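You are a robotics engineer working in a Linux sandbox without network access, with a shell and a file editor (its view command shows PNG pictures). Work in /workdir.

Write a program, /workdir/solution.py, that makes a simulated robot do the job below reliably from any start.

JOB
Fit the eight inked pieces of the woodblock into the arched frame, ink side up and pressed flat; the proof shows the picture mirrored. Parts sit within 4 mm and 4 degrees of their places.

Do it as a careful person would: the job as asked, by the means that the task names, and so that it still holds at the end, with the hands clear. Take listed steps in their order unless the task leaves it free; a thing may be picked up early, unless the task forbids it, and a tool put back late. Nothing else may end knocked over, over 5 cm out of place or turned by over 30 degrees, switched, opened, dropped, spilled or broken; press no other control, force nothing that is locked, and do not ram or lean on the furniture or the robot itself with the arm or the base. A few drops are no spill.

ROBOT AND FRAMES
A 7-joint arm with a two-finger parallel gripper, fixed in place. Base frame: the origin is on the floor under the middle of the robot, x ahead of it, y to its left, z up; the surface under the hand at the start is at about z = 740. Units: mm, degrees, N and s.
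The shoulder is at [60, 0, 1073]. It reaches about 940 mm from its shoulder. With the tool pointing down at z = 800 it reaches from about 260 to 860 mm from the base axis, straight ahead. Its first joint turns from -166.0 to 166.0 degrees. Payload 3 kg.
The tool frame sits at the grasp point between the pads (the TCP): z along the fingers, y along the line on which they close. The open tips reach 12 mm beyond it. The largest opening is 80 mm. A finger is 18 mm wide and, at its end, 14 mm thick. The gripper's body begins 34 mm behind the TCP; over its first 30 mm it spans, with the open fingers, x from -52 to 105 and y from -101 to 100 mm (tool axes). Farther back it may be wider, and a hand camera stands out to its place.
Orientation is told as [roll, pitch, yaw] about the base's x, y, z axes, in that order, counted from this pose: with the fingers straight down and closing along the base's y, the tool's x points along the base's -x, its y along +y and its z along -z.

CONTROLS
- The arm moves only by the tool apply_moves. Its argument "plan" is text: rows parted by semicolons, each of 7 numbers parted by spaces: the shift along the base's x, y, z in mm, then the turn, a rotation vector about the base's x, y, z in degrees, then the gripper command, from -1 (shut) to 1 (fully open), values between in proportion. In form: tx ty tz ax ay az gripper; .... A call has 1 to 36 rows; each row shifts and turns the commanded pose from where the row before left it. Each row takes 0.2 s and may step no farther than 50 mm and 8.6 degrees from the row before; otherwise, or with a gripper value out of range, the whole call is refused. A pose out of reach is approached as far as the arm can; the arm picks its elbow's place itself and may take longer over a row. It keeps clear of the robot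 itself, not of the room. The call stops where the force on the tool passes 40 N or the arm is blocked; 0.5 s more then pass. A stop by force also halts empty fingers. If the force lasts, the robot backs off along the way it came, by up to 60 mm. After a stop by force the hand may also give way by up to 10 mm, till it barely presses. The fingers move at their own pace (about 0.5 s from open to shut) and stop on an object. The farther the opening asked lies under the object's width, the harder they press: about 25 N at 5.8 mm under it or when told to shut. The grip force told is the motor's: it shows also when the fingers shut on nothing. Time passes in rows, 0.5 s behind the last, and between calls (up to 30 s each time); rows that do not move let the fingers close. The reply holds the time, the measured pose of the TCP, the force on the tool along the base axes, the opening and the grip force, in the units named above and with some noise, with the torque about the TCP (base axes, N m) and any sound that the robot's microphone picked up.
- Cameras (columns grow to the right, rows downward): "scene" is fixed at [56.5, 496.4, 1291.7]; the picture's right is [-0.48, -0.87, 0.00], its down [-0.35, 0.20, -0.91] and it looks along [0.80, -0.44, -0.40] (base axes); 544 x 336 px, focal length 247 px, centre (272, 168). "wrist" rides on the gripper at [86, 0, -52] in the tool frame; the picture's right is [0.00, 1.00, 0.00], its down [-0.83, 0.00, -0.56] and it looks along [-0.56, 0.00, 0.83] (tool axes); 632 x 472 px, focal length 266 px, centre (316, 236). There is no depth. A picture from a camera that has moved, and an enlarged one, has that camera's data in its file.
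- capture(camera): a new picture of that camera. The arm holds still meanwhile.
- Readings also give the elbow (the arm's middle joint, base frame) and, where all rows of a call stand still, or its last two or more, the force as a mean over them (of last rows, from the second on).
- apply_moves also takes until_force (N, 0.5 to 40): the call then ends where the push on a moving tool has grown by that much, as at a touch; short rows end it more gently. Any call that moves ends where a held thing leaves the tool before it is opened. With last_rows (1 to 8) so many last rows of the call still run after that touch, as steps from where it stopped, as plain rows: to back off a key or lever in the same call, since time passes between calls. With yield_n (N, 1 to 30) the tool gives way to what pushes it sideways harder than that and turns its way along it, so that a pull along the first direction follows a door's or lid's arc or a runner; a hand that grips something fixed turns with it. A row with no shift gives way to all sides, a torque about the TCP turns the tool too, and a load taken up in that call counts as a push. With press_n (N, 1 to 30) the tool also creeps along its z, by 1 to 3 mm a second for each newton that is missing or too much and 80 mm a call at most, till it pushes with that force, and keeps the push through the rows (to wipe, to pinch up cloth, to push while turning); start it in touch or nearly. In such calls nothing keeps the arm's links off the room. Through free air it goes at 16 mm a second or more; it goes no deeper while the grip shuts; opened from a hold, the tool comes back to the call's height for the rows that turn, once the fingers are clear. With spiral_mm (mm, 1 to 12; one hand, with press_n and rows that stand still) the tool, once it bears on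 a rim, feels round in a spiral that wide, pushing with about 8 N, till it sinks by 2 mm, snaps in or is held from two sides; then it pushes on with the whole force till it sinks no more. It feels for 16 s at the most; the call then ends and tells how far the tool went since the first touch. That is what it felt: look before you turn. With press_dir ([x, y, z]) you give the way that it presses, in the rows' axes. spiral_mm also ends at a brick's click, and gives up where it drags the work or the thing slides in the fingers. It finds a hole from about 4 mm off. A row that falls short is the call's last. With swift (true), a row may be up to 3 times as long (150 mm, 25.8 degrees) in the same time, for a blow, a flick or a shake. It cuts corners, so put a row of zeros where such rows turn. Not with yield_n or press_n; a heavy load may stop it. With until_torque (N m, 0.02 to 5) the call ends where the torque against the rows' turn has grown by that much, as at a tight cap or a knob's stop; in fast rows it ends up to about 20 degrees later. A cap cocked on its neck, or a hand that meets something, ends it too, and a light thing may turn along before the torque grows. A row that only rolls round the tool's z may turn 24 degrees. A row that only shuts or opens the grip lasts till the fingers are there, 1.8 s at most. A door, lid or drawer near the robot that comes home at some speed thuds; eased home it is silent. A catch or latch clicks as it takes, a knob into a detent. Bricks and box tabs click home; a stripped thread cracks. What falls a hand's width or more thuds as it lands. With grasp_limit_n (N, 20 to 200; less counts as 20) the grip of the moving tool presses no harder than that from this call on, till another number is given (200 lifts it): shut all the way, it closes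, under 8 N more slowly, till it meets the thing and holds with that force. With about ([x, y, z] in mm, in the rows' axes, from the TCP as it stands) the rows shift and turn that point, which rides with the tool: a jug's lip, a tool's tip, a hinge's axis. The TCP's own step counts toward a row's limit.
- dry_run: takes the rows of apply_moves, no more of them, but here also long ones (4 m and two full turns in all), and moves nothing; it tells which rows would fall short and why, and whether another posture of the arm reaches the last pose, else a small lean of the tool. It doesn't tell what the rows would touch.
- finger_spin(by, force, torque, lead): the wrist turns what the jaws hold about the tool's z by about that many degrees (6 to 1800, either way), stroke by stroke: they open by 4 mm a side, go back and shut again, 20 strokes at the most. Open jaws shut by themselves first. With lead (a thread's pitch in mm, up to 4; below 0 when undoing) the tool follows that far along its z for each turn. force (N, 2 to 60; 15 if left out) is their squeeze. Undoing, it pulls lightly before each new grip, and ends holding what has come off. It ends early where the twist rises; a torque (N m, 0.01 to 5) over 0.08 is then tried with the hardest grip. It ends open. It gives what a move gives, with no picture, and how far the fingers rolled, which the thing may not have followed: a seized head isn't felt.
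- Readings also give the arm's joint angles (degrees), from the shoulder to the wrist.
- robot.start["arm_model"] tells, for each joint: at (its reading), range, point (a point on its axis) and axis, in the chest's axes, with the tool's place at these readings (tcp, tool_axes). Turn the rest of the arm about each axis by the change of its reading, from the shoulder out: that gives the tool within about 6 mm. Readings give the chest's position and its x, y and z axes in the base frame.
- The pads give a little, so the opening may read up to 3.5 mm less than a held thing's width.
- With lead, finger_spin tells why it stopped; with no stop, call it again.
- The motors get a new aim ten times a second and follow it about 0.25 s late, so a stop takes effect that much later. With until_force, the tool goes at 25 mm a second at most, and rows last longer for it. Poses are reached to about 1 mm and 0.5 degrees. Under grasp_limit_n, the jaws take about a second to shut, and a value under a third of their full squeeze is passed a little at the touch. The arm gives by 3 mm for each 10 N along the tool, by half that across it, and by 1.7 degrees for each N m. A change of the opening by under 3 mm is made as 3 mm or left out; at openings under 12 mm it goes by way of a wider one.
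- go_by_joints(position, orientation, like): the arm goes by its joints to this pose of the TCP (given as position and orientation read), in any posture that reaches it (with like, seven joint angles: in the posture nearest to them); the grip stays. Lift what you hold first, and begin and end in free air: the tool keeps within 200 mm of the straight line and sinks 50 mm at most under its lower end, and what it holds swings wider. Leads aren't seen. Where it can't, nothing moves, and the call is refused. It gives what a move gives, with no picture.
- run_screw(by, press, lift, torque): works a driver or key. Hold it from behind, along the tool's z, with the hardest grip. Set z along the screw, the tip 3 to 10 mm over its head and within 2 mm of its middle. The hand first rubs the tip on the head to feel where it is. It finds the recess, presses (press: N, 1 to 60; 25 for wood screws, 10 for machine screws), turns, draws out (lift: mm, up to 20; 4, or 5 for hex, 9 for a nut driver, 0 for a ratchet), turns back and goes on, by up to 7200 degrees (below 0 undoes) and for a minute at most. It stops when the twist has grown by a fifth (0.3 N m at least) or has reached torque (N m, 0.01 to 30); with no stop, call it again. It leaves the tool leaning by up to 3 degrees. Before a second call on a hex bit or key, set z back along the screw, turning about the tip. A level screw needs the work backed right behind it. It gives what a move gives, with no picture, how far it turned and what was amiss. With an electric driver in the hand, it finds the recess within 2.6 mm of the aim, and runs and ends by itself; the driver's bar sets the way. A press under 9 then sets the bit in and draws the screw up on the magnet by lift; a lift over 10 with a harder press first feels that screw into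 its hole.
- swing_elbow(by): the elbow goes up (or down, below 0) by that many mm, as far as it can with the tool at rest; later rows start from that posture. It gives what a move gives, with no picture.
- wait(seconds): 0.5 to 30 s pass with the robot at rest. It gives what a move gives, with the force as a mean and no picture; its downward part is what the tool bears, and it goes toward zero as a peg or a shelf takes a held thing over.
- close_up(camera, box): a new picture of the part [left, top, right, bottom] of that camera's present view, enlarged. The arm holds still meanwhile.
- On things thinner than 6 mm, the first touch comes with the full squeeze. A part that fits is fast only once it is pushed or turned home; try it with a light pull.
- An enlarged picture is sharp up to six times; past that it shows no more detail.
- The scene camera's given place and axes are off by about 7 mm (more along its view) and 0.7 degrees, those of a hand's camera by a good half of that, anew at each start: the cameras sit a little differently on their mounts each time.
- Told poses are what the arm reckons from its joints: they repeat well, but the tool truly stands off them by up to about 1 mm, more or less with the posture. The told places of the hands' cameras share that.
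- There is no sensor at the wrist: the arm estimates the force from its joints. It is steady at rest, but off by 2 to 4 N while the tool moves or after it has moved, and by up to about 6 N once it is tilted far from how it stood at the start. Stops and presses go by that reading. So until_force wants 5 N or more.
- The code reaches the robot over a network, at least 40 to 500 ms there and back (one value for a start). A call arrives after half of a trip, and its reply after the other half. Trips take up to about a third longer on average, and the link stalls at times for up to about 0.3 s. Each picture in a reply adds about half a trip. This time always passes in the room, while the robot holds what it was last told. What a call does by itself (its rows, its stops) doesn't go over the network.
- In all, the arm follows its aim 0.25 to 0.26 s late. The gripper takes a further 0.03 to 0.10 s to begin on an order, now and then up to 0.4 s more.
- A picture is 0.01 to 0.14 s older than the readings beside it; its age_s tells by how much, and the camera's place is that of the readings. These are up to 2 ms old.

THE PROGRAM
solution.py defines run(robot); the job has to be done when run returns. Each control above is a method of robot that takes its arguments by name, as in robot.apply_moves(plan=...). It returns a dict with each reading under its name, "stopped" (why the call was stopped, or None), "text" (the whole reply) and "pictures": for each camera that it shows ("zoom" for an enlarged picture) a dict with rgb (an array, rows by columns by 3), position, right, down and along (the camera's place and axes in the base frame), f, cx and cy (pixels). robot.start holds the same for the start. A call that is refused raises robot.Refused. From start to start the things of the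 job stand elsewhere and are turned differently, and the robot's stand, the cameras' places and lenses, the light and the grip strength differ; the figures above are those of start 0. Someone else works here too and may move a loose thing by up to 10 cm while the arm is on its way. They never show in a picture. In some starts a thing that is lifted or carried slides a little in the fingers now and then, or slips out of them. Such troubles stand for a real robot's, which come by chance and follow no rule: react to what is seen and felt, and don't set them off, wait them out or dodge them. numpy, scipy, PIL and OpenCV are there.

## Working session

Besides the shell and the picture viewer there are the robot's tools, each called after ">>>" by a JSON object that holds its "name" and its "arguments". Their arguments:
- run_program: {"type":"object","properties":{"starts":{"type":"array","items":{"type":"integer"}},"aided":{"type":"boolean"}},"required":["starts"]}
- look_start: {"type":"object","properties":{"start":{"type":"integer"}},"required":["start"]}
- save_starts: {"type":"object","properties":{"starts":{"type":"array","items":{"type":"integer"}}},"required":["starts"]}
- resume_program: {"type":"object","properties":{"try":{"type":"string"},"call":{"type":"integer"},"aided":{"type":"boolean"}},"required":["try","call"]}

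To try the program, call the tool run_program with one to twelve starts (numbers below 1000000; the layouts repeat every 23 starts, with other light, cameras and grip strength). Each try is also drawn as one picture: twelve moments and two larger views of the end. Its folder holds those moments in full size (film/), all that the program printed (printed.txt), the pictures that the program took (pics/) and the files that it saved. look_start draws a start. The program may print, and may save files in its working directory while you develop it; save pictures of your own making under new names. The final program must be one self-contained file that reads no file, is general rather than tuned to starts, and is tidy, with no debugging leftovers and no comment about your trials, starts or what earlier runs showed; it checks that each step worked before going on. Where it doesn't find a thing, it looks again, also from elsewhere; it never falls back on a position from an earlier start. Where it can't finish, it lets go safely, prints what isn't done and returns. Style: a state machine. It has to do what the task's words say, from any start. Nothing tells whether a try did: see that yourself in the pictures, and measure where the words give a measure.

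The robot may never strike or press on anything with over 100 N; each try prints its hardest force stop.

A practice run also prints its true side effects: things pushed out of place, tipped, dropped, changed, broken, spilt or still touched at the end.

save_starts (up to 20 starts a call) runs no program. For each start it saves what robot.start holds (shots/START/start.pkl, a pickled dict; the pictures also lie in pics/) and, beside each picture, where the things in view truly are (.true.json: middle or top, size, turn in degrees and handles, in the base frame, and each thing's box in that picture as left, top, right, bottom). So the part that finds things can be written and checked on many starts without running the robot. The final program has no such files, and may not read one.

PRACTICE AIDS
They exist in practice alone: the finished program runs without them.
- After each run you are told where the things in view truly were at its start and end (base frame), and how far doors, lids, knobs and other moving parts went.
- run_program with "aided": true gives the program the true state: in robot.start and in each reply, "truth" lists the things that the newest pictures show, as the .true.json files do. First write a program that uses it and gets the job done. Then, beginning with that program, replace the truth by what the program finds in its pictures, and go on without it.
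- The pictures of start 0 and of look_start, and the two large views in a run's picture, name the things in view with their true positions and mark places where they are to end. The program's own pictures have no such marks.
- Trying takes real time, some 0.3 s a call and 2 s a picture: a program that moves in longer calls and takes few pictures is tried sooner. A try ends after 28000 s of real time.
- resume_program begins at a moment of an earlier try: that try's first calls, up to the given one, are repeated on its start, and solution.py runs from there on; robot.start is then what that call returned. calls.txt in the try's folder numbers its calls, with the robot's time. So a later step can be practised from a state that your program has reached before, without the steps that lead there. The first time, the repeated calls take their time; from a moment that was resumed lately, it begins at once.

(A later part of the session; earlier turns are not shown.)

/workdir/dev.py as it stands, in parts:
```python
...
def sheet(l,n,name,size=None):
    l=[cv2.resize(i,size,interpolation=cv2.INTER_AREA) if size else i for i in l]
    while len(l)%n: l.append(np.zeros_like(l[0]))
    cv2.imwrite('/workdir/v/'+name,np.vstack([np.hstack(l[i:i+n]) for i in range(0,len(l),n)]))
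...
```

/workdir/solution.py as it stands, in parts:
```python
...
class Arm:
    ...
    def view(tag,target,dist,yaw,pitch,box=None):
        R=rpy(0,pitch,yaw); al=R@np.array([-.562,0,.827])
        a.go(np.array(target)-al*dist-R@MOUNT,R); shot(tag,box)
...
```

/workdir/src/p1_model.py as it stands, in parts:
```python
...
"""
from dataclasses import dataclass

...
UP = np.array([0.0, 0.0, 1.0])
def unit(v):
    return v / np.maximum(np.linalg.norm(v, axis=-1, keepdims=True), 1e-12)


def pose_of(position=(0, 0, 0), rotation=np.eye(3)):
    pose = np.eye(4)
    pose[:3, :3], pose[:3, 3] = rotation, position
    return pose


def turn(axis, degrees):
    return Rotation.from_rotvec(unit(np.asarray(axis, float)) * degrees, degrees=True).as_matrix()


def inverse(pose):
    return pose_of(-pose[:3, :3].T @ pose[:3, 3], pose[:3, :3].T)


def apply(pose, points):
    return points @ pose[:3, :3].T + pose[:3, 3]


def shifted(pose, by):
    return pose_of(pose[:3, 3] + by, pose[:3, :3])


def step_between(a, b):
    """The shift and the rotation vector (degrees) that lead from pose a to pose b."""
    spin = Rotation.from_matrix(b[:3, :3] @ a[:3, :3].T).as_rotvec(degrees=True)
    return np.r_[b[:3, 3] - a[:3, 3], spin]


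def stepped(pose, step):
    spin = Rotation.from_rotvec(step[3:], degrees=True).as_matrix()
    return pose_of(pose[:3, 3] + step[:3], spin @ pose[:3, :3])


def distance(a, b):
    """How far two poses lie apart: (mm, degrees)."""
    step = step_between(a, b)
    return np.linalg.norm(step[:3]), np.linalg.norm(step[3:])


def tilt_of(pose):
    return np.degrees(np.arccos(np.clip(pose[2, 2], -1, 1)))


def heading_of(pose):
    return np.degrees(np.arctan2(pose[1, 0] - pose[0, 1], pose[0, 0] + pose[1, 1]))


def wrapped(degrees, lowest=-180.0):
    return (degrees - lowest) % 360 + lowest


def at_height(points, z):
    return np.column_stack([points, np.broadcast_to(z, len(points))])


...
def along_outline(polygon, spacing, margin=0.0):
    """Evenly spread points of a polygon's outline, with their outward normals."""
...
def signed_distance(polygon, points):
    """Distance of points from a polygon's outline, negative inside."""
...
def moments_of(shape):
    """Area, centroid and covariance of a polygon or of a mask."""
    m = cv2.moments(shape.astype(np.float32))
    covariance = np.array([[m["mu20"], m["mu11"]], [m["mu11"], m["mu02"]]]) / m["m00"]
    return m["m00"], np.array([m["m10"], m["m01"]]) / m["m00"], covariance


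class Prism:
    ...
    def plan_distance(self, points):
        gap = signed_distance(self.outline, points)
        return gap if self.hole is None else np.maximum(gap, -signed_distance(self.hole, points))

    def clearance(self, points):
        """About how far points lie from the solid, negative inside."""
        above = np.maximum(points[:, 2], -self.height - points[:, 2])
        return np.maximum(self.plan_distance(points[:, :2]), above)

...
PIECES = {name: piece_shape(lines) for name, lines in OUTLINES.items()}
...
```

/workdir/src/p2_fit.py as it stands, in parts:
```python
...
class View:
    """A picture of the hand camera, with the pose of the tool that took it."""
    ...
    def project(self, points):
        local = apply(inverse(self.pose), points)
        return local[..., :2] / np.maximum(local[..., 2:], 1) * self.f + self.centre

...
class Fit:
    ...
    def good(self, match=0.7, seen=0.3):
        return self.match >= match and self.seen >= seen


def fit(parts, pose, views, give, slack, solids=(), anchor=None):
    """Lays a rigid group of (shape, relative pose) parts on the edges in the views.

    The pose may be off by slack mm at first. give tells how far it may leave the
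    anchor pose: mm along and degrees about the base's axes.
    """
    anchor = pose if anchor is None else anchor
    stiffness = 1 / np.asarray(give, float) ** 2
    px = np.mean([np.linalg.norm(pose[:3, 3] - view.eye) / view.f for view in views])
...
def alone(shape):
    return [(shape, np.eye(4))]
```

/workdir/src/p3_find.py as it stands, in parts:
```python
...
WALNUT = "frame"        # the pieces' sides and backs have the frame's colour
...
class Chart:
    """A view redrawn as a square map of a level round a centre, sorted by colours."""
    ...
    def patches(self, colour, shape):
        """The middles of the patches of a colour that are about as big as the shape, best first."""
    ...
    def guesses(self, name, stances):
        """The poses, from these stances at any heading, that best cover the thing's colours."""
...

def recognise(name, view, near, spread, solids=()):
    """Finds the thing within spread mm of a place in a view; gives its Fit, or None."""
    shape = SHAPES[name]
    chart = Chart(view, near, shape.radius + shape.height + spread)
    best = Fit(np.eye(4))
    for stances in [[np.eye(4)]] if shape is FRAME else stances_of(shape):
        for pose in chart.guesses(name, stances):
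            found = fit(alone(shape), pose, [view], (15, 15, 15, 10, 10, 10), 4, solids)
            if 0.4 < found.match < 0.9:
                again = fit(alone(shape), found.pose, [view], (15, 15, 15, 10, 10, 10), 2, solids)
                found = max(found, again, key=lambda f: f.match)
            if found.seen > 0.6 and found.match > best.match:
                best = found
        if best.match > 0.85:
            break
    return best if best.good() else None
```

```bash
cd /workdir; cat > src/p4_arm.py <<'E'
# --------------------------------------------------------------------- the arm

DOWN = np.diag([-1.0, 1.0, -1.0])       # the tool's axes at orientation 0, 0, 0
FULL_OPENING = 80.0
SMALLEST_STEP = np.array([1, 1, 1, 0.5, 0.5, 0.5])
WRIST_RANGE = (-104.0, 192.0)           # of the hand's heading, counted from straight outward
WRIST_BACK, WRIST_OFFSET, WRIST_REACH = 207.0, 88.0, 712.0


class Interrupted(Exception):
    """A move ended early: the hand met something, or lost what it held."""


def hand_rotation(heading, pitch=0.0):
    return turn(UP, heading) @ turn((0, 1, 0), pitch) @ DOWN


def backed_off(tool, by):
    return shifted(tool, -by * tool[:3, 2])


class Arm:
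    """Moves the tool to poses, works the jaws and takes pictures."""

    def __init__(self, robot):
        self.robot, self.reading, self.jaws = robot, robot.start, FULL_OPENING
        self.shoulder = np.add(robot.start["chest position"], robot.start["arm_model"]["point"][0])
        camera = robot.start["pictures"]["wrist"]
        axes = Rotation.from_matrix(np.column_stack([camera[k] for k in ("right", "down", "along")]))
        self.mount = inverse(self.tool) @ pose_of(camera["position"], axes.as_matrix())

    @property
    def tool(self):
        spin = Rotation.from_euler("xyz", self.reading["orientation"], degrees=True)
        return pose_of(self.reading["position"], spin.as_matrix() @ DOWN)

    @property
    def opening(self):
        return self.reading["gripper_width"]

    @property
    def push(self):
        """The upward force on the tool."""
        return self.reading["contact_force"][2]

    def polar(self, place):
        """Distance and bearing of a place from the shoulder, in plan."""
        x, y = (place - self.shoulder)[:2]
        return np.hypot(x, y), np.degrees(np.arctan2(y, x))

    def place_at(self, radius, bearing, z):
        return np.r_[self.shoulder[:2] + turn(UP, bearing)[:2, 0] * radius, z]

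    def reaches(self, tool):
        """Whether the wrist can be where this pose needs it, and can turn that far."""
        x, y, z = apply(inverse(tool), self.shoulder)
        stretch = np.hypot(np.hypot(x, y) - WRIST_OFFSET, z + WRIST_BACK)
        twist = wrapped(np.degrees(np.arctan2(y, x)), WRIST_RANGE[0])
        return stretch < WRIST_REACH and twist < WRIST_RANGE[1]

    def send(self, steps, **options):
        """Runs rows of steps; tells why they were stopped, if they were."""
        jaws = 2 * self.jaws / FULL_OPENING - 1
        rows = [" ".join(f"{value:.3f}" for value in (*step, jaws)) for step in steps]
        for first in range(0, len(rows), 36):
            self.reading = self.robot.apply_moves(plan="; ".join(rows[first:first + 36]), **options)
            if self.reading["stopped"]:
                break
        return self.reading["stopped"]

    def follow(self, *poses, pace=40.0):
        """Goes straight from pose to pose, by pace mm a row at most, and comes to rest."""
        steps, path = [], [self.tool, *poses]
        for a, b in zip(path, path[1:]):
            mm, degrees = distance(a, b)
            count = int(max(mm / pace, degrees / 8.4)) + 1
            steps += [step_between(a, b) / count] * count
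        stopped = self.send([*steps, np.zeros(6)])
        if stopped:
            raise Interrupted(stopped)

    def travel(self, goal, height):
        """Goes round the base, not below a height, turning the hand the way its wrist can."""
        ends = []
        for pose in (self.tool, goal):
            radius, bearing = self.polar(pose[:3, 3])
            upright = pose[:3, :3] @ DOWN
            heading = bearing + wrapped(heading_of(upright) - bearing, np.mean(WRIST_RANGE) - 180)
            lean = Rotation.from_matrix(upright @ turn(UP, -heading)).as_rotvec()
            ends.append(np.r_[radius, bearing, max(pose[2, 3], height), heading, lean])
        change = abs(ends[1] - ends[0])
        length = np.linalg.norm([change[0], np.radians(change[1]) * max(ends[0][0], ends[1][0]),
                                 change[2]])
        count = int(max(length / 38, np.hypot(change[3], np.degrees(np.linalg.norm(change[4:]))) / 8))
        path = [pose_of(self.place_at(*way[:3]),
                        Rotation.from_rotvec(way[4:]).as_matrix() @ hand_rotation(way[3]))
                for way in np.linspace(*ends, count + 2)]
        self.follow(*path, goal)

    def settle(self, goal):
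        """Gets as near to a pose as the arm's smallest steps allow."""
        self.follow(goal, pace=15)
        for _ in range(3):
            step = np.round(step_between(self.tool, goal) / SMALLEST_STEP * 0.9) * SMALLEST_STEP
            if not step.any():
                break
            self.follow(stepped(self.tool, step))

    def feel(self, shift, force, pace=1.0):
        """Shifts the tool slowly till it meets a force; gives the length that is left."""
        goal, way = self.tool[:3, 3] + shift, unit(np.asarray(shift, float))
        count = max(1, round(np.linalg.norm(shift) / pace))
        self.send([np.r_[shift, 0, 0, 0] / count] * count, until_force=force)
        return (goal - self.tool[:3, 3]) @ way

    def set_jaws(self, opening):
        self.jaws = float(np.clip(opening, 0, FULL_OPENING))
        self.send([np.zeros(6)] * 3)

    def viewpoint(self, target, away, twist=0.0, pitch=0.0):
        """The tool's pose that aims the camera at a target from so far away."""
        rotation = hand_rotation(self.polar(target)[1] + twist, pitch)
        return pose_of(target - rotation @ apply(self.mount, np.array([0, 0, away])), rotation)

    def look(self):
        picture = self.robot.capture(camera="wrist")["pictures"]["wrist"]
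        return View(picture, self.tool, self.mount, self.opening)

    def look_closer(self, view, target, radius):
        """Enlarges the part of the present view that lies round a target."""
        height = 2 * radius * view.f / apply(inverse(view.pose), target)[2]
        size = view.size * np.clip(height / view.size[1], 1 / 6, 1)
        corner = np.clip(view.project(target) - size / 2, 0, view.size - size)
        box = [int(edge) for edge in (*corner, *(corner + size))]
        picture = self.robot.close_up(camera="wrist", box=box)["pictures"]["zoom"]
        return View(picture, self.tool, self.mount, self.opening)


E
cat > src/p5_grasp.py <<'E'
# ---------------------------------------------------------------------- grasps

JAW_ROOM = 6.0          # between each open finger and the piece


@dataclass
class Grasp:
    hold: np.ndarray        # the tool's pose in the piece's axes, once the jaws are shut
    roll: float             # how far the hand is rolled from that as it comes in
    width: float
    cost: float

    @property
    def opening(self):
        return min(self.width + 2 * JAW_ROOM, FULL_OPENING)

    def tool_at(self, piece):
        return piece @ self.hold @ pose_of(rotation=turn((1, 0, 0), self.roll))


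def pinches_of(shape):
    """Where parallel pads hold an outline so that it neither turns nor squeezes out.

    Gives (cost, middle, heading, width) rows; the jaws close across the heading.
    """
    points, _ = along_outline(shape.outline, 0.25)
    headings, offsets = np.arange(-2, 182, 2), np.arange(-26, 27, 2)
    low, high = np.zeros((2, len(headings), len(offsets)))
    for i, heading in enumerate(headings):
        along, across = (points @ turn(UP, heading)[:2, :2]).T
        under = abs(along - offsets[:, None]) < FINGER_WIDTH / 2
        low[i], high[i] = np.where(under, across, 99).min(1), np.where(under, across, -99).max(1)
    width = high - low
    pinches = []
    for i, j in np.argwhere((width[1:-1, 1:-1] > 15) & (width[1:-1, 1:-1] < FULL_OPENING - 8)) + 1:
        slips = (width[i, j] - width[i, [j - 1, j + 1]].min()) / 2
        turns = (width[i, j] - width[[i - 1, i + 1], j].min()) / np.radians(2)
        steps = max(abs(np.diff(side[i, j - 1:j + 2])).max() for side in (low, high)) / 2
        if slips < 0.25 and turns < 3 and steps < 0.5:
            middle = turn(UP, headings[i])[:2, :2] @ (offsets[j], (low[i, j] + high[i, j]) / 2)
            cost = 0.15 * abs(offsets[j]) + 0.2 * turns + 8 * slips + 4 * steps + 0.02 * width[i, j]
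            pinches.append((cost, middle, headings[i], width[i, j]))
    chosen = []
    for pinch in sorted(pinches, key=lambda p: p[0]):
        if all(abs(wrapped(2 * (pinch[2] - other[2]))) > 20
               or np.linalg.norm(pinch[1] - other[1]) > 5 for other in chosen):
            chosen.append(pinch)
    return chosen


def grasps_of(shape):
    """The ways to take a piece by its walls from the ink side, the best first."""
    grasps = []
    for (cost, middle, heading, width), flip, pitch, roll, depth in itertools.product(
            pinches_of(shape), (0, 180), range(-32, 33, 8), (0, -1, 1, -2, 2), (9, 6)):
        roll *= np.degrees(np.arctan(3 / width))
        rotation = hand_rotation(heading + flip, pitch)
        tips = np.r_[middle, 4 * abs(np.sin(np.radians(pitch))) - depth]
        hold = pose_of(tips - FINGER_TIP * rotation[:, 2], rotation)
        extra = 0.15 * abs(pitch) + 0.02 * abs(roll) * width + (9 - depth)
        grasps.append(Grasp(hold, roll, width, cost + extra))
    return sorted(grasps, key=lambda grasp: grasp.cost)


def finger_points(opening):
    """Points on the surface of both fingers, in the tool's axes."""
    section = [(0, 12), (7, 12), (14, 12), (0, 4), (15, 4), (17, -6), (27, -17), (37, -28)]
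    return np.array([(x, side * (opening / 2 + y), z) for y, z in section for side in (-1, 1)
                     for x in np.linspace(-0.5, 0.5, 3) * FINGER_WIDTH])


PALM_POINTS = np.array([(x, y, PALM) for x in np.linspace(-52, 105, 8)
                        for y in np.linspace(-101, 101, 11) if x < 45 or abs(y) < 45])


def room_for(points, solids):
    """The least distance between the points and the solids."""
    return min([solid.clearance(apply(inverse(pose), points)).min() for solid, pose in solids
                if np.linalg.norm(points - pose[:3, 3], axis=1).min() < solid.radius + 40],
               default=20.0)


E
cat > t19.py <<'E'
from dev import *
import itertools
exec(open('src/p4_arm.py').read()); exec(open('src/p5_grasp.py').read())
ims=[]
for n,sh in PIECES.items():
    t0=time.time(); P=pinches_of(sh); G=grasps_of(sh)
    print(n,len(P),len(G),round(time.time()-t0,2),[(round(c,1),h,round(w)) for c,m,h,w in P[:8]])
    im=np.full((330,470,3),255,'u1'); k=2.2 if n=='street' else 3.2
    f=lambda p:np.round(np.array(p)*(k,-k)+(235,165)).astype(np.int32)
    cv2.polylines(im,[f(sh.outline)],True,(0,0,0),2)
    for i,(c,m,h,w) in list(enumerate(P))[::-1]:
        d=turn(UP,h)[:2,1]*w/2
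        cv2.line(im,f(m-d),f(m+d),(0,0,255) if i==0 else (int(min(c,8)*28),)*3,2 if i==0 else 1)
    ims.append(im)
sheet(ims,4,'a.png')
E
sed -i 's/^from dataclasses import dataclass$/import itertools\nfrom dataclasses import dataclass/' src/p1_model.py; python t19.py
```

```text
street 8 1440 0.12 [(np.float64(0.1), np.int64(0), 20), (np.float64(1.7), np.int64(8), 23), (np.float64(2.6), np.int64(4), 24), (np.float64(2.7), np.int64(4), 22), (np.float64(3.5), np.int64(2), 21), (np.float64(3.5), np.int64(4), 25), (np.float64(4.4), np.int64(4), 26), (np.float64(5.3), np.int64(4), 27)]
gabled house 11 1980 0.13 [(np.float64(-2.8), np.int64(90), 47), (np.float64(-1.9), np.int64(90), 47), (np.float64(-1.8), np.int64(90), 47), (np.float64(-1.0), np.int64(90), 47), (np.float64(-0.8), np.int64(90), 47), (np.float64(-0.1), np.int64(90), 47), (np.float64(1.3), np.int64(90), 47), (np.float64(1.4), np.int64(138), 69)]
tree 11 1980 0.13 [(np.float64(-2.7), np.int64(90), 53), (np.float64(-1.8), np.int64(90), 53), (np.float64(-1.7), np.int64(90), 53), (np.float64(-0.8), np.int64(90), 53), (np.float64(-0.4), np.int64(90), 53), (np.float64(0.1), np.int64(90), 53), (np.float64(1.1), np.int64(176), 71), (np.float64(1.5), np.int64(90), 53)]
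stepped house 11 1980 0.12 [(np.float64(-2.8), np.int64(90), 45), (np.float64(-1.9), np.int64(90), 45), (np.float64(-1.9), np.int64(90), 45), (np.float64(-1.0), np.int64(90), 45), (np.float64(-1.0), np.int64(90), 45), (np.float64(-0.1), np.int64(90), 45), (np.float64(-0.1), np.int64(90), 45), (np.float64(0.8), np.int64(90), 45)]
low house 22 3960 0.21 [(np.float64(-2.7), np.int64(90), 51), (np.float64(-1.8), np.int64(90), 51), (np.float64(-1.5), np.int64(90), 51), (np.float64(-0.9), np.int64(90), 51), (np.float64(0.6), np.int64(90), 51), (np.float64(1.1), np.int64(90), 51), (np.float64(1.2), np.int64(8), 57), (np.float64(1.4), np.int64(54), 63)]
day sky 6 1080 0.09 [(np.float64(0.9), np.int64(16), 49), (np.float64(2.3), np.int64(16), 55), (np.float64(3.3), np.int64(2), 39), (np.float64(3.8), np.int64(16), 55), (np.float64(4.5), np.int64(2), 53), (np.float64(4.9), np.int64(62), 66)]
evening sky 15 2700 0.15 [(np.float64(-0.0), np.int64(102), 56), (np.float64(1.3), np.int64(166), 52), (np.float64(1.6), np.int64(164), 52), (np.float64(1.6), np.int64(90), 53), (np.float64(1.9), np.int64(38), 62), (np.float64(2.2), np.int64(112), 56), (np.float64(2.7), np.int64(176), 34), (np.float64(2.9), np.int64(164), 52)]
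sun 20 3600 0.2 [(np.float64(-0.9), np.int64(0), 42), (np.float64(0.0), np.int64(100), 55), (np.float64(0.8), np.int64(82), 55), (np.float64(1.2), np.int64(168), 42), (np.float64(1.4), np.int64(84), 55), (np.float64(1.4), np.int64(96), 55), (np.float64(1.6), np.int64(44), 65), (np.float64(1.6), np.int64(136), 65)]
```

View /workdir/v/a.png

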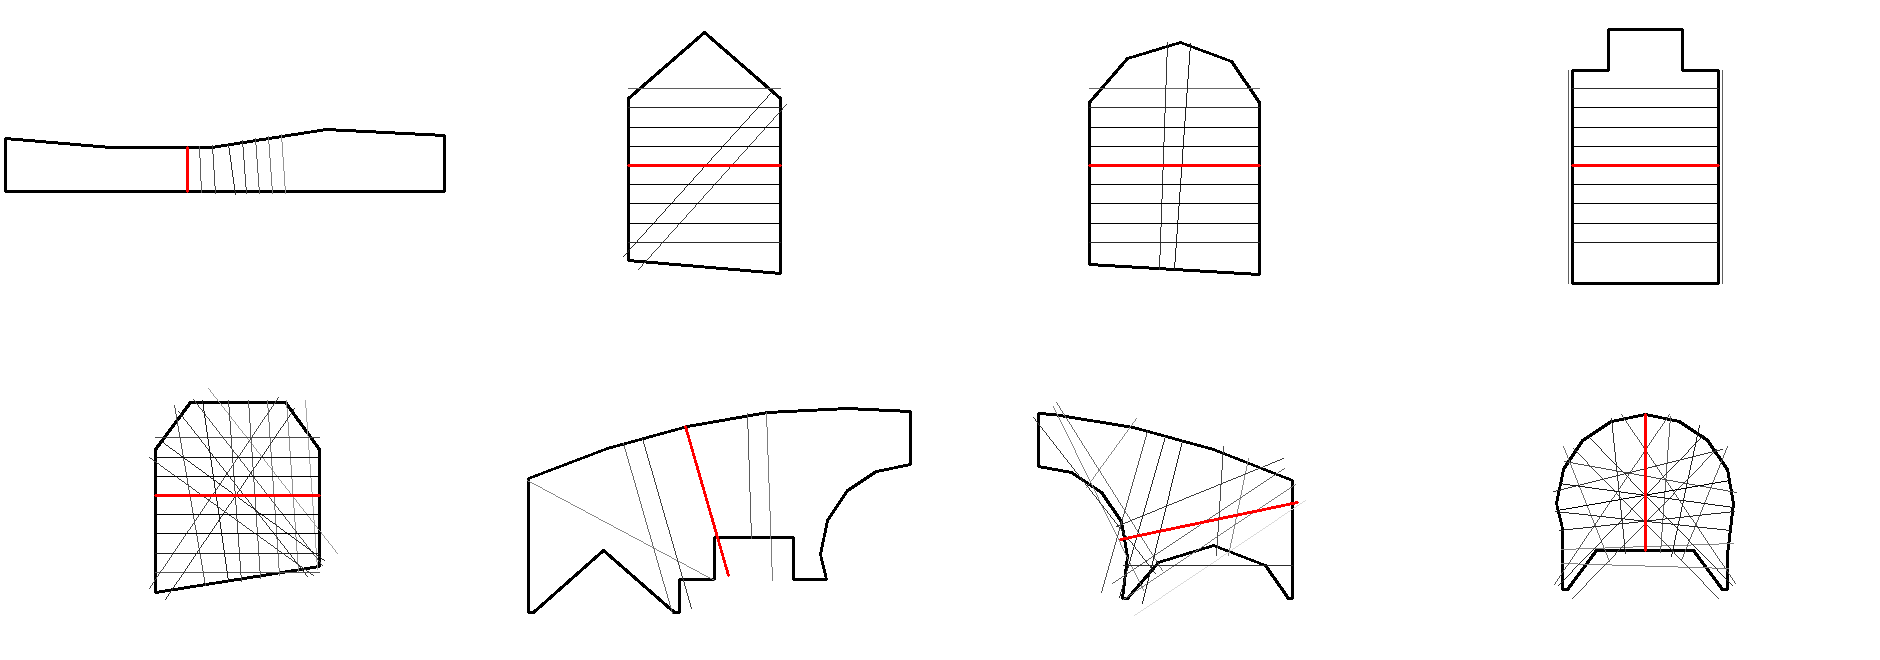

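```bash
cd /workdir; cat > src/p6_job.py <<'E'
# --------------------------------------------------------------------- the job

WORK_LEVEL = 770.0      # about where things are first looked for
FREE = (10, 10, 10, 10, 10, 10)         # how far a fit may stray, see fit()
LEVEL = (10, 10, 0.5, 0.1, 0.1, 5)
APPROACH = 70.0         # the look before a grasp is taken from this far back
HOVER = THICKNESS + 5   # a piece is lined up this far over its place
TRIES = 6               # at each piece


def miss_of(shape, pose, target):
    """How far a shape's outline lies beside that of a target pose, and how far above or below."""
    corners = at_height(shape.outline, 0)
    off = apply(pose, corners) - apply(target, corners)
    return np.linalg.norm(off[:, :2], axis=1).max(), abs(off[:, 2]).max()


def hand_eye(sightings, frame):
    """The camera's mount and the frame's level pose that make (view, fit) pairs agree.

    Gives both, and the mean disagreement that is left.
    """
    corners, mount = at_height(FRAME.outline, 0), sightings[0][0].mount
    seen = [apply(inverse(view.pose) @ found.pose, corners) for view, found in sightings]

    def poses(x):
        return (mount @ stepped(np.eye(4), x[:6]),
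                pose_of(frame[:3, 3] + x[6:9], turn(UP, heading_of(frame) + x[9])))

    def misses(x):
        camera, place = poses(x)
        return np.ravel([apply(view.tool @ camera, points) - apply(place, corners)
                         for (view, _), points in zip(sightings, seen)])

    solution = optimize.least_squares(misses, np.zeros(10), loss="soft_l1", f_scale=0.4)
    return *poses(solution.x), abs(solution.fun).mean()


def press_points(shape):
    """Where to press a piece: its middle and, if it is long, near both ends."""
    spread, axes = np.linalg.eigh(moments_of(shape.outline)[2])
    grid = np.mgrid[-100:100:2, -50:50:2].reshape(2, -1).T
    grid = grid[signed_distance(shape.outline, grid) < -8]
    reach = np.sqrt(spread[1]) * np.array([0, -1.2, 1.2] if shape.radius > 55 else [0])
    return at_height([grid[np.linalg.norm(grid - r * axes[:, 1], axis=1).argmin()] for r in reach], 0)


class Job:
    """The state machine. Each state is a method that returns the next one, or None to end."""

    def __init__(self, robot):
        self.arm = Arm(robot)
        self.grasps = {name: grasps_of(shape) for name, shape in PIECES.items()}
        self.frame = pose_of(self.arm.place_at(560, 0, WORK_LEVEL))
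        self.calibrated = False
        self.loose = {}         # the poses of pieces that lie about
        self.seated = {}        # the poses of pieces in their places, in the frame's axes
        self.tries = dict.fromkeys(PIECES, 0)
        self.searches = self.inspections = self.jams = self.looks = 0
        self.name = self.grasp = None
        self.held = None        # the pose of the piece in the fingers, in the tool's axes

    def run(self):
        state = self.find_frame
        for _ in range(500):
            try:
                state = state()
            except Interrupted as reason:
                print(f"A move ended early: {reason}")
                state = self.recover
            if state is None:
                break
        self.finish()

    # ---- what is known of the scene

    @property
    def shape(self):
        return PIECES[self.name]

    @property
    def rim(self):
        return self.frame[2, 3]

    @property
    def home(self):
        return self.frame @ self.shape.home

    def block(self):
        """The frame and the seated pieces, as a rigid group."""
        return alone(FRAME) + [(PIECES[name], pose) for name, pose in self.seated.items()]

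    def block_solids(self):
        return [(shape, self.frame @ pose) for shape, pose in self.block()]

    def loose_solids(self, but=None):
        return [(PIECES[name], pose) for name, pose in self.loose.items() if name != but]

    def held_solids(self):
        return [] if self.held is None else [(self.shape, self.arm.tool @ self.held)]

    def missing(self):
        return [name for name in PIECES if name not in self.loose and name not in self.seated]

    def travel(self, goal):
        self.arm.travel(goal, self.rim + 58)

    def within_reach(self, place):
        return 230 < self.arm.polar(place)[0] < 940

    def lookouts(self, first):
        """Goes to lookouts over the table, from that over a place on; yields each view's chart."""
        bearing = self.arm.polar(self.frame[:3, 3])[1]
        for twist, radius, offsets in ((0, 600, (0, -30, 30, -60, 60)), (150, 620, (40, 0, -40)),
                                       (70, 500, (-80, -40, 0, 40, 80))):
            places = [self.arm.place_at(radius, np.clip(bearing + offset, -120, 120), self.rim - 4)
                      for offset in offsets]
            for place in [np.r_[first[:2], self.rim - 4]] + places[np.allclose(first[:2], places[0][:2]):]:
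                pull = max(0.0, self.arm.polar(place)[0] - 640)
                place = self.arm.place_at(self.arm.polar(place)[0] - pull, self.arm.polar(place)[1], place[2])
                self.travel(self.arm.viewpoint(place, 400, twist, 20))
                yield twist != 0, Chart(self.arm.look(), place, 520)

    def refit_block(self, view, slack, solids):
        """Brings the frame's pose up to date from a view; tells whether the view shows it there."""
        found = fit(self.block(), self.frame, [view], LEVEL, slack, solids)
        if found.good(0.6, 0.1):
            self.frame = pose_of([*found.pose[:2, 3], self.rim], turn(UP, heading_of(found.pose)))
        return found.good(0.6, 0.1)

    def refit_piece(self, name, pose, view, solids=(), give=FREE):
        """A piece's pose in a view, starting from about where it should be; None if it isn't."""
        best = Fit(pose)
        for slack in (2, 4, 7):
            found = fit(alone(PIECES[name]), pose, [view], give, slack, solids)
            best = max(best, found, key=lambda f: f.match)
            if best.good(0.85):
                break
        return best.pose if best.good() else None

    # ---- states: looking

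    def find_frame(self):
        self.searches += 1
        for _, chart in self.lookouts(self.frame[:3, 3]):
            for guess in chart.guesses("frame", [np.eye(4)])[:1]:
                found = recognise("frame", chart.view, guess[:3, 3], 20, self.held_solids(),
                                  self.block())
                if found and tilt_of(found.pose) < 6:
                    height = self.rim if self.calibrated else found.pose[2, 3]
                    self.frame = pose_of([*found.pose[:2, 3], height],
                                         turn(UP, heading_of(found.pose)))
                    if not self.calibrated:
                        return self.calibrate
                    return self.choose if self.held is None else self.carry
        print("The frame was not found.")
        return None

    def calibrate(self):
        """Learns how the camera sits on the hand, from views all round the frame."""
        views = []
        for twist, pitch in ((0, 34), (-75, 0), (90, 0), (170, 0)):
            self.travel(self.arm.viewpoint(self.frame[:3, 3], 230, twist, pitch))
            views.append(self.arm.look())
        frame, mount, error = self.frame, self.arm.mount, np.inf
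        for slack in (12, 5, 2):
            sightings = [(view, fit(self.block(), frame, [view], (10, 10, 10, 2, 2, 5), slack))
                         for view in views]
            sightings = [(view, found) for view, found in sightings if found.good()]
            if len(sightings) >= 3:
                mount, frame, error = hand_eye(sightings, frame)
                for view in views:
                    view.mount = mount
        if error > 0.6:
            return self.find_frame if self.searches < 5 else None
        self.frame, self.arm.mount, self.calibrated = frame, mount, True
        return self.find_pieces

    def find_pieces(self, near=None):
        self.searches += 1
        self.arm.jaws = FULL_OPENING
        for thorough, chart in self.lookouts(self.frame[:3, 3] if near is None else near):
            for name in self.missing():
                self.spot(name, chart, thorough)
            if not self.missing():
                break
        for name in self.missing():
            self.tries[name] += TRIES // 2
        return self.choose

    def spot(self, name, chart, thorough):
        """Looks closer at the patches of a chart that may be a piece, till one of them is."""
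        shape, known = PIECES[name], self.block_solids() + self.loose_solids()
        places = [place for place in chart.patches(name, shape) if self.within_reach(place)][:3]
        if thorough:
            places += [place for place in chart.patches(WALNUT, shape)
                       if self.within_reach(place) and room_for(place[None], known) > 15][:3]
        for place in places:
            view = self.arm.look_closer(chart.view, place, shape.radius + 35)
            found = recognise(name, view, place, 25, known)
            if found and -35 < found.pose[2, 3] - self.rim < 60:
                self.loose[name] = found.pose
                return

    # ---- states: picking up

    def choose(self):
        waiting = [name for name in PIECES if name not in self.seated and self.tries[name] < TRIES]
        if not waiting:
            return self.inspect
        self.name, self.grasp = min(waiting, key=lambda name: self.tries[name] // 3), None
        self.looks = self.jams = 0
        if self.name not in self.loose:
            return self.find_pieces
        self.tries[self.name] += 1
        return self.approach

    def drop_of(self, tool, opening):
        """How far over this pose the tool must stay for the fingers to clear the block."""
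        points, drop = apply(tool, finger_points(opening)), 0.0
        for solid, pose in self.block_solids():
            local = apply(inverse(pose), points)
            drop = max(drop, (0.8 - local[solid.plan_distance(local[:, :2]) < 1.5, 2]).max(initial=0))
        return drop

    def cost_of(self, grasp, piece):
        """What speaks against a grasp here and at the piece's place; infinite if it can't be done."""
        taking, placing = grasp.tool_at(piece), self.home @ grasp.hold
        if not all(map(self.arm.reaches, (taking, backed_off(taking, APPROACH), placing))):
            return np.inf
        fingers, palm = apply(taking, finger_points(grasp.opening)), apply(taking, PALM_POINTS)
        board = self.rim - FRAME_HEIGHT
        ground = min(board, apply(piece, at_height(self.shape.outline, -THICKNESS))[:, 2].min())
        headroom = min(palm[:, 2].min() - board, apply(placing, PALM_POINTS)[:, 2].min() - self.home[2, 3])
        if fingers[:, 2].min() < ground + 2 or headroom < 8:
            return np.inf
        solids = self.block_solids() + self.loose_solids(but=self.name) + [(self.shape, piece)]
        room = min(room_for(fingers, solids), room_for(palm, solids) - 4)
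        if room < 1.5:
            return np.inf
        return (grasp.cost + 0.7 * max(0, 5 - room) + 0.1 * max(0, 25 - headroom)
                + 0.15 * self.drop_of(placing, grasp.width + 8))

    def plan_grasp(self):
        """The best grasp for the piece as it lies; the one chosen before is kept if nearly as good."""
        piece = self.loose[self.name]
        best, least = None, np.inf
        if self.grasp is not None and self.cost_of(self.grasp, piece) < np.inf:
            best, least = self.grasp, self.cost_of(self.grasp, piece) - 2
        for grasp in sorted(self.grasps[self.name], key=lambda g: g.cost):
            if grasp.cost >= least:
                break
            cost = self.cost_of(grasp, piece)
            if cost < least:
                best, least = grasp, cost
        return best

    def approach(self):
        """Goes over the piece and looks whether it still lies as it did."""
        self.grasp = self.plan_grasp()
        if self.grasp is None:
            return self.choose
        self.arm.jaws = FULL_OPENING
        self.travel(backed_off(self.grasp.tool_at(self.loose[self.name]), APPROACH))
        view, before = self.arm.look(), self.loose.pop(self.name)
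        pose = self.refit_piece(self.name, before, view, self.block_solids() + self.loose_solids())
        if pose is None:
            return lambda: self.find_pieces(near=before[:3, 3])
        self.loose[self.name], grasp = pose, self.grasp
        self.looks += 1
        if self.plan_grasp() is grasp:
            return self.take
        return self.approach if self.looks < 4 else self.choose

    def take(self):
        arm, grasp = self.arm, self.grasp
        tool = grasp.tool_at(self.loose.pop(self.name))
        arm.jaws = grasp.opening
        arm.settle(backed_off(tool, 18))
        left = arm.feel(18 * tool[:3, 2], force=8, pace=2)
        if left < 3.5:
            arm.set_jaws(0)
            if abs(arm.opening + 1 - grasp.width) < 4:
                self.held = inverse(grasp.hold)
                arm.follow(shifted(arm.tool, 45 * UP), pace=15)
                return self.carry
            arm.set_jaws(grasp.opening)
        grasp.cost += 2
        arm.follow(backed_off(arm.tool, APPROACH))
        self.loose.clear()
        return lambda: self.find_pieces(near=tool[:3, 3])

    # ---- states: putting in

    def refit_held(self, view):
        pose = self.refit_piece(self.name, view.tool @ self.held, view)
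        if pose is not None:
            self.held = inverse(view.tool) @ pose
        return pose is not None

    def tool_for(self, height):
        """The tool's pose that holds the piece so far over its place."""
        return shifted(self.home, height * UP) @ inverse(self.held)

    def carry(self):
        if not self.refit_held(self.arm.look()):
            return self.recover
        self.travel(self.tool_for(HOVER + 12))
        self.looks = 0
        return self.align

    def align(self):
        """Measures piece and block in one picture, and closes the gap between them."""
        view = self.arm.look()
        self.looks += 1
        if not self.refit_held(view):
            return self.recover
        if not self.refit_block(view, 3, self.held_solids()):
            return self.find_frame if self.searches < 12 else None
        beside, above = miss_of(self.shape, view.tool @ self.held, shifted(self.home, HOVER * UP))
        if above < 2 and beside < 0.5 + 0.2 * self.looks:
            return self.lower
        if self.looks > 8:
            return self.recover
        self.arm.settle(self.tool_for(HOVER))
        return self.align

    def lower(self):
        arm, seat = self.arm, self.tool_for(0)
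        level = seat[2, 3] + self.drop_of(seat, arm.opening + 9)
        for force in (7, 14):
            left = arm.feel((level - arm.tool[2, 3]) * UP, force)
            if left < 2.5:
                return self.let_go
        self.jams += 1
        if self.jams > 2:
            return self.let_go
        arm.follow(shifted(arm.tool, (self.tool_for(HOVER)[2, 3] - arm.tool[2, 3]) * UP), pace=8)
        self.looks = 0
        return self.align

    def let_go(self):
        arm = self.arm
        arm.set_jaws(arm.opening + 9)
        self.held = None
        arm.follow(shifted(arm.tool, 25 * UP), pace=10)
        self.looks = 0
        return self.check

    def upright_over(self, place, height):
        return pose_of(place + height * UP, hand_rotation(heading_of(self.arm.tool[:3, :3] @ DOWN)))

    def check(self):
        """Looks how the piece lies: to be pressed, seated, or to be taken up again."""
        self.arm.jaws = FULL_OPENING
        self.arm.follow(self.upright_over(self.home[:3, 3], 85))
        view = self.arm.look()
        self.refit_block(view, 2, [(self.shape, self.home)])
        pose = self.refit_piece(self.name, self.home, view, self.block_solids())
        if pose is None:
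            found = recognise(self.name, view, self.home[:3, 3], 30, self.block_solids())
            if found is None:
                return self.recover
            pose = found.pose
        self.loose[self.name] = pose
        beside, above = miss_of(self.shape, pose, self.home)
        if self.looks and beside < 2.5 and above < 2:
            self.seated[self.name] = inverse(self.frame) @ self.loose.pop(self.name)
            return self.choose
        self.looks += 1
        return self.press if beside < 4 and above < 14 and self.looks < 4 else self.choose

    def press(self):
        arm, pose = self.arm, self.loose[self.name]
        arm.jaws = 0.0
        for point in sorted(apply(pose, press_points(self.shape)), key=lambda p: -p[2]):
            over = self.upright_over(point, FINGER_TIP + 4)
            arm.follow(shifted(over, 8 * UP), over)
            arm.feel((self.home[2, 3] - point[2] - 14) * UP, force=10 + 5 * self.looks)
            arm.follow(shifted(over, 8 * UP))
        return self.check

    # ---- states: trouble and the end

    def recover(self):
        """Frees the hand and looks for all loose pieces anew."""
        arm, near = self.arm, self.arm.tool[:3, 3]
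        self.held = None
        arm.set_jaws(FULL_OPENING)
        arm.follow(shifted(arm.tool, 50 * UP))
        self.loose.clear()
        return lambda: self.find_pieces(near=near)

    def inspect(self):
        """Measures every seated piece again; one that is out of place is taken up anew."""
        self.inspections += 1
        self.arm.jaws = FULL_OPENING
        self.travel(self.arm.viewpoint(self.frame[:3, 3], 190, 0, 25))
        view = self.arm.look()
        if not self.refit_block(view, 3, ()):
            return self.find_frame if self.inspections < 3 else None
        for name in list(self.seated):
            pose, shape = self.frame @ self.seated.pop(name), PIECES[name]
            pose = self.refit_piece(name, pose, view, self.block_solids())
            if pose is not None and max(miss_of(shape, pose, self.frame @ shape.home)) < 3:
                self.seated[name] = inverse(self.frame) @ pose
        done = all(name in self.seated or self.tries[name] >= TRIES for name in PIECES)
        return None if done or self.inspections > 3 else self.choose

    def finish(self):
        undone = [name for name in PIECES if name not in self.seated]
        print("Not seated: " + ", ".join(undone) if undone else "All eight pieces are seated.")


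def run(robot):
    Job(robot).run()
E
python - <<'E'
p=open('/workdir/src/p3_find.py').read()
p=p.replace('''def recognise(name, view, near, spread, solids=()):
    """Finds the thing within spread mm of a place in a view; gives its Fit, or None."""
    shape = SHAPES[name]
''','''def recognise(name, view, near, spread, solids=(), parts=None):
    """Finds the thing within spread mm of a place in a view; gives its Fit, or None."""
    shape = SHAPES[name]
    parts = parts or alone(shape)
''')
p=p.replace("fit(alone(shape), ","fit(parts, ")
open('/workdir/src/p3_find.py','w').write(p)
E
cat > src/z_debug.py <<'E'


# ---- practice only
import pickle as _pk, time as _time
_LOG=[]; _VIEWS=[]; _TRUTH={}
def _say(*a): print(*a, flush=True)
def _f(v): return np.array2string(np.asarray(v,float),precision=2,suppress_small=True,separator=',',max_line_width=200)
class _Spy:
    def __init__(s,r): s._r=r; s.start=r.start; s.Refused=r.Refused
    def __getattr__(s,k):
        fn=getattr(s._r,k)
        def call(**kw):
            rep=fn(**kw)
            for t in rep.get('truth',None) or []: _TRUTH[t['name']]=t
            if k=='apply_moves':
                rows=np.array([[float(v) for v in r.split()] for r in kw['plan'].split(';')])
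                _LOG.append(('move',rows,{a:b for a,b in kw.items() if a!='plan'},{a:b for a,b in rep.items() if a not in('pictures','truth')}))
                if rep['stopped'] or 'until_force' in kw or 'sound' in rep['text'] or 'heard' in rep['text']:
                    _say('     mv',len(rows),_f(rows[:,:3].sum(0)),kw.get('until_force'),'->',rep['position'],'F',rep['contact_force'],'w',rep['gripper_width'],rep['stopped'],[l for l in rep['text'].split('\n') if 'sound' in l or 'heard' in l] or '')
            return rep
        return call
_View=View
class View(_View):
    def __init__(s,picture,tool,mount,opening):
        super().__init__(picture,tool,mount,opening); s.n=len(_VIEWS)
        _VIEWS.append(dict(jpg=cv2.imencode('.png',np.asarray(picture['rgb']))[1],pic={k:v for k,v in picture.items() if k!='rgb'},tool=tool,mount=mount,opening=opening,truth=dict(_TRUTH),fits=[]))
_fit=fit
def _name(sh): return [n for n,s in SHAPES.items() if s is sh][0]
def fit(parts,pose,views,give,slack,solids=(),anchor=None):
    r=_fit(parts,pose,views,give,slack,solids,anchor)
    _VIEWS[views[0].n]['fits'].append(dict(parts=[(_name(s),p) for s,p in parts],init=pose,pose=r.pose,match=r.match,seen=r.seen,give=give,slack=slack,solids=[(_name(s),p) for s,p in solids],mount=views[0].mount))
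    return r
def _wrap(name):
    fn=getattr(Job,name)
    def state(self,*a,**k):
        n=len(_VIEWS); t=_time.time()
        try: nxt=fn(self,*a,**k)
        except Interrupted as e:
            _say(name,self.name,'INTERRUPTED',e); raise
        info=''
        for i in range(n,len(_VIEWS)):
            best={}
            for f in _VIEWS[i]['fits']:
                if f['match']>=best.get(f['parts'][0][0],{'match':-1})['match']: best[f['parts'][0][0]]=f
            info+=' #%d'%i+''.join('(%s %.2f/%.2f)'%(k[:4],f['match'],f['seen']) for k,f in best.items())
        if name=='align' and self.held is not None: info+=' err '+_f(step_between(_VIEWS[-1]['tool']@self.held,shifted(self.home,HOVER*UP)))+' fr '+_f([*self.frame[:2,3],heading_of(self.frame)])
        if name=='carry' and self.held is not None: info+=' inhand '+_f(step_between(inverse(self.grasp.hold),self.held))+' w %.1f'%self.arm.opening
        if name=='approach' and self.grasp is not None and self.name in self.loose:
            g=self.grasp; P=self.loose[self.name]
            info+=' piece %s tilt %.0f r %.0f grasp %s hd %.0f lean %.0f roll %.0f w %.0f c %.1f'%(_f(P[:3,3]),tilt_of(P),self.arm.polar(P[:3,3])[0],_f(g.hold[:3,3]),heading_of(g.hold[:3,:3]@DOWN),tilt_of(g.hold[:3,:3]@DOWN),g.roll,g.width,self.cost_of(g,P))
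        if name=='check':
            P=self.loose.get(self.name, self.frame@self.seated[self.name] if self.name in self.seated else None)
            if P is not None: info+=' off '+_f(step_between(self.shape.home,inverse(self.frame)@P))
        if name=='calibrate': info+=' frame '+_f(self.frame[:3,3])+' mount '+_f(self.arm.mount[:3,3])
        if name=='inspect': info+='\n   '+'\n   '.join(n+_f(step_between(PIECES[n].home,p)) for n,p in self.seated.items())
        if name!='choose' or nxt!=self.approach: _say('[%.0f] %s %s -> %s%s'%(self.arm.reading['time_s'],name,self.name,getattr(nxt,'__name__',None),info))
        return nxt
    state.__name__=name
    setattr(Job,name,state)
for _n in [n for n,f in list(vars(Job).items()) if callable(f) and n in STATES_DEBUG]: _wrap(_n)
def run(robot):
    import sys, io
    out=sys.stdout; sys.stdout=open('trace.txt','w'); t=_time.time()
    try:
        job=Job(_Spy(robot)); job.run()
    except Exception:
        import traceback; traceback.print_exc(file=sys.stdout); traceback.print_exc(file=out)
    finally:
        sys.stdout.close(); sys.stdout=out
        _pk.dump((_LOG,_VIEWS),open('log.pkl','wb'))
    print('seated',len(job.seated),'tries',list(job.tries.values()),'pics',len(_VIEWS),'real %.0f'%(_time.time()-t))
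E
cat > build.py <<'E'
import glob,sys
src=''.join(open(f).read().rstrip('\n')+'\n\n\n' for f in sorted(glob.glob('/workdir/src/p[1-9]_*.py'))).rstrip('\n')+'\n'
if 'final' not in sys.argv:
    src+="STATES_DEBUG='find_frame calibrate find_pieces choose approach take carry align lower let_go check press recover inspect tip_over set_down drag turn_over push_over nudge withdraw'.split()\n"+open('/workdir/src/z_debug.py').read()
open('/workdir/solution.py','w').write(src); compile(src,'s','exec'); print(len(src.splitlines()),'lines')
E
python build.py
```

```text
1305 lines
```

>>> {"name": "run_program", "arguments": {"starts": [12,6], "aided": true}}

```text
start 12: the program ran to its end; ended at 499 s after 261 calls; force stops 0; side effects: none; picture: runs/008_start12/film.png
truly, at the start (base frame, mm): arched block frame middle [568.0, 50.0, 762.0], turned -90.0 degrees; street piece middle [497.0, 305.0, 763.0], turned 88.0 degrees; gabled house piece middle [587.0, 334.0, 763.0], turned -176.0 degrees; stepped house piece middle [580.0, -210.0, 763.0], turned 127.0 degrees; low house piece middle [587.0, 217.0, 763.0], turned -108.0 degrees; tree piece middle [427.0, -45.0, 751.0], turned 95.0 degrees; sun piece middle [489.0, -303.0, 763.0], turned 175.0 degrees; day sky piece middle [727.0, 289.0, 763.0], turned 29.0 degrees; evening sky piece middle [758.0, 7.0, 763.0], turned 38.0 degrees; inking board middle [625.0, 50.0, 746.0], turned -90.0 degrees
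truly, at the end (base frame, mm): arched block frame middle [568.0, 50.0, 762.0], turned -90.0 degrees; street piece middle [512.0, 50.0, 772.0], turned -90.0 degrees; gabled house piece middle [556.0, 126.0, 772.0], turned -90.0 degrees; stepped house piece middle [558.0, 80.0, 772.0], turned -90.0 degrees; low house piece middle [548.0, 31.0, 772.0], turned -90.0 degrees; tree piece middle [559.0, -23.0, 772.0], turned -90.0 degrees; sun piece middle [595.0, 30.0, 772.0], turned -90.0 degrees; day sky piece middle [607.0, 90.0, 772.0], turned -90.0 degrees; evening sky piece middle [610.0, -10.0, 772.0], turned -90.0 degrees; inking board middle [625.0, 50.0, 746.0], turned -90.0 degrees; yellow t-shirt middle [948.0, -80.0, 762.0], its own corners (two of the hem, then the upper outer ends) [[999.0, -57.0, 743.0], [944.0, -86.0, 742.0], [916.0, -18.0, 741.0], [992.0, -195.0, 741.0]], the middle of its top edge [903.0, -115.0, 742.0], 22% lying open; woodcut proof middle [961.0, 256.0, 860.0], turned -91.0 degrees
seated 7 tries [2, 1, 6, 1, 1, 1, 2, 1] pics 81 real 480

start 6: the program ran to its end; ended at 599 s after 340 calls; force stops 0; side effects: none; picture: runs/008_start6/film.png
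truly, at the start (base frame, mm): arched block frame middle [560.0, 105.0, 762.0], turned -91.0 degrees; street piece middle [493.0, 360.0, 763.0], turned 87.0 degrees; gabled house piece middle [612.0, 431.0, 763.0], turned 0.0 degrees; stepped house piece middle [619.0, -194.0, 763.0], turned -174.0 degrees; low house piece middle [713.0, 145.0, 763.0], turned 84.0 degrees; tree piece middle [449.0, -99.0, 760.0], turned -170.0 degrees; sun piece middle [545.0, -171.0, 763.0], turned 172.0 degrees; day sky piece middle [687.0, 353.0, 763.0], turned 81.0 degrees; evening sky piece middle [705.0, 16.0, 763.0], turned 81.0 degrees
truly, at the end (base frame, mm): arched block frame middle [561.0, 105.0, 762.0], turned -91.0 degrees; street piece middle [504.0, 106.0, 772.0], turned -91.0 degrees; gabled house piece middle [550.0, 181.0, 772.0], turned -91.0 degrees; stepped house piece middle [551.0, 134.0, 772.0], turned -92.0 degrees; low house piece middle [540.0, 85.0, 772.0], turned -91.0 degrees; tree piece middle [552.0, 31.0, 772.0], turned -91.0 degrees; sun piece middle [586.0, 84.0, 772.0], turned -92.0 degrees; day sky piece middle [600.0, 144.0, 772.0], turned -91.0 degrees; evening sky piece middle [601.0, 44.0, 772.0], turned -91.0 degrees; inking board middle [618.0, 104.0, 746.0], turned -91.0 degrees; yellow t-shirt middle [948.0, -30.0, 762.0], its own corners (two of the hem, then the upper outer ends) [[999.0, -7.0, 743.0], [944.0, -36.0, 742.0], [916.0, 32.0, 741.0], [992.0, -145.0, 741.0]], the middle of its top edge [903.0, -65.0, 742.0], 22% lying open; woodcut proof middle [983.0, 277.0, 860.0], turned -87.0 degrees
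seated 5 tries [1, 2, 6, 1, 6, 1, 1, 6] pics 111 real 683
```

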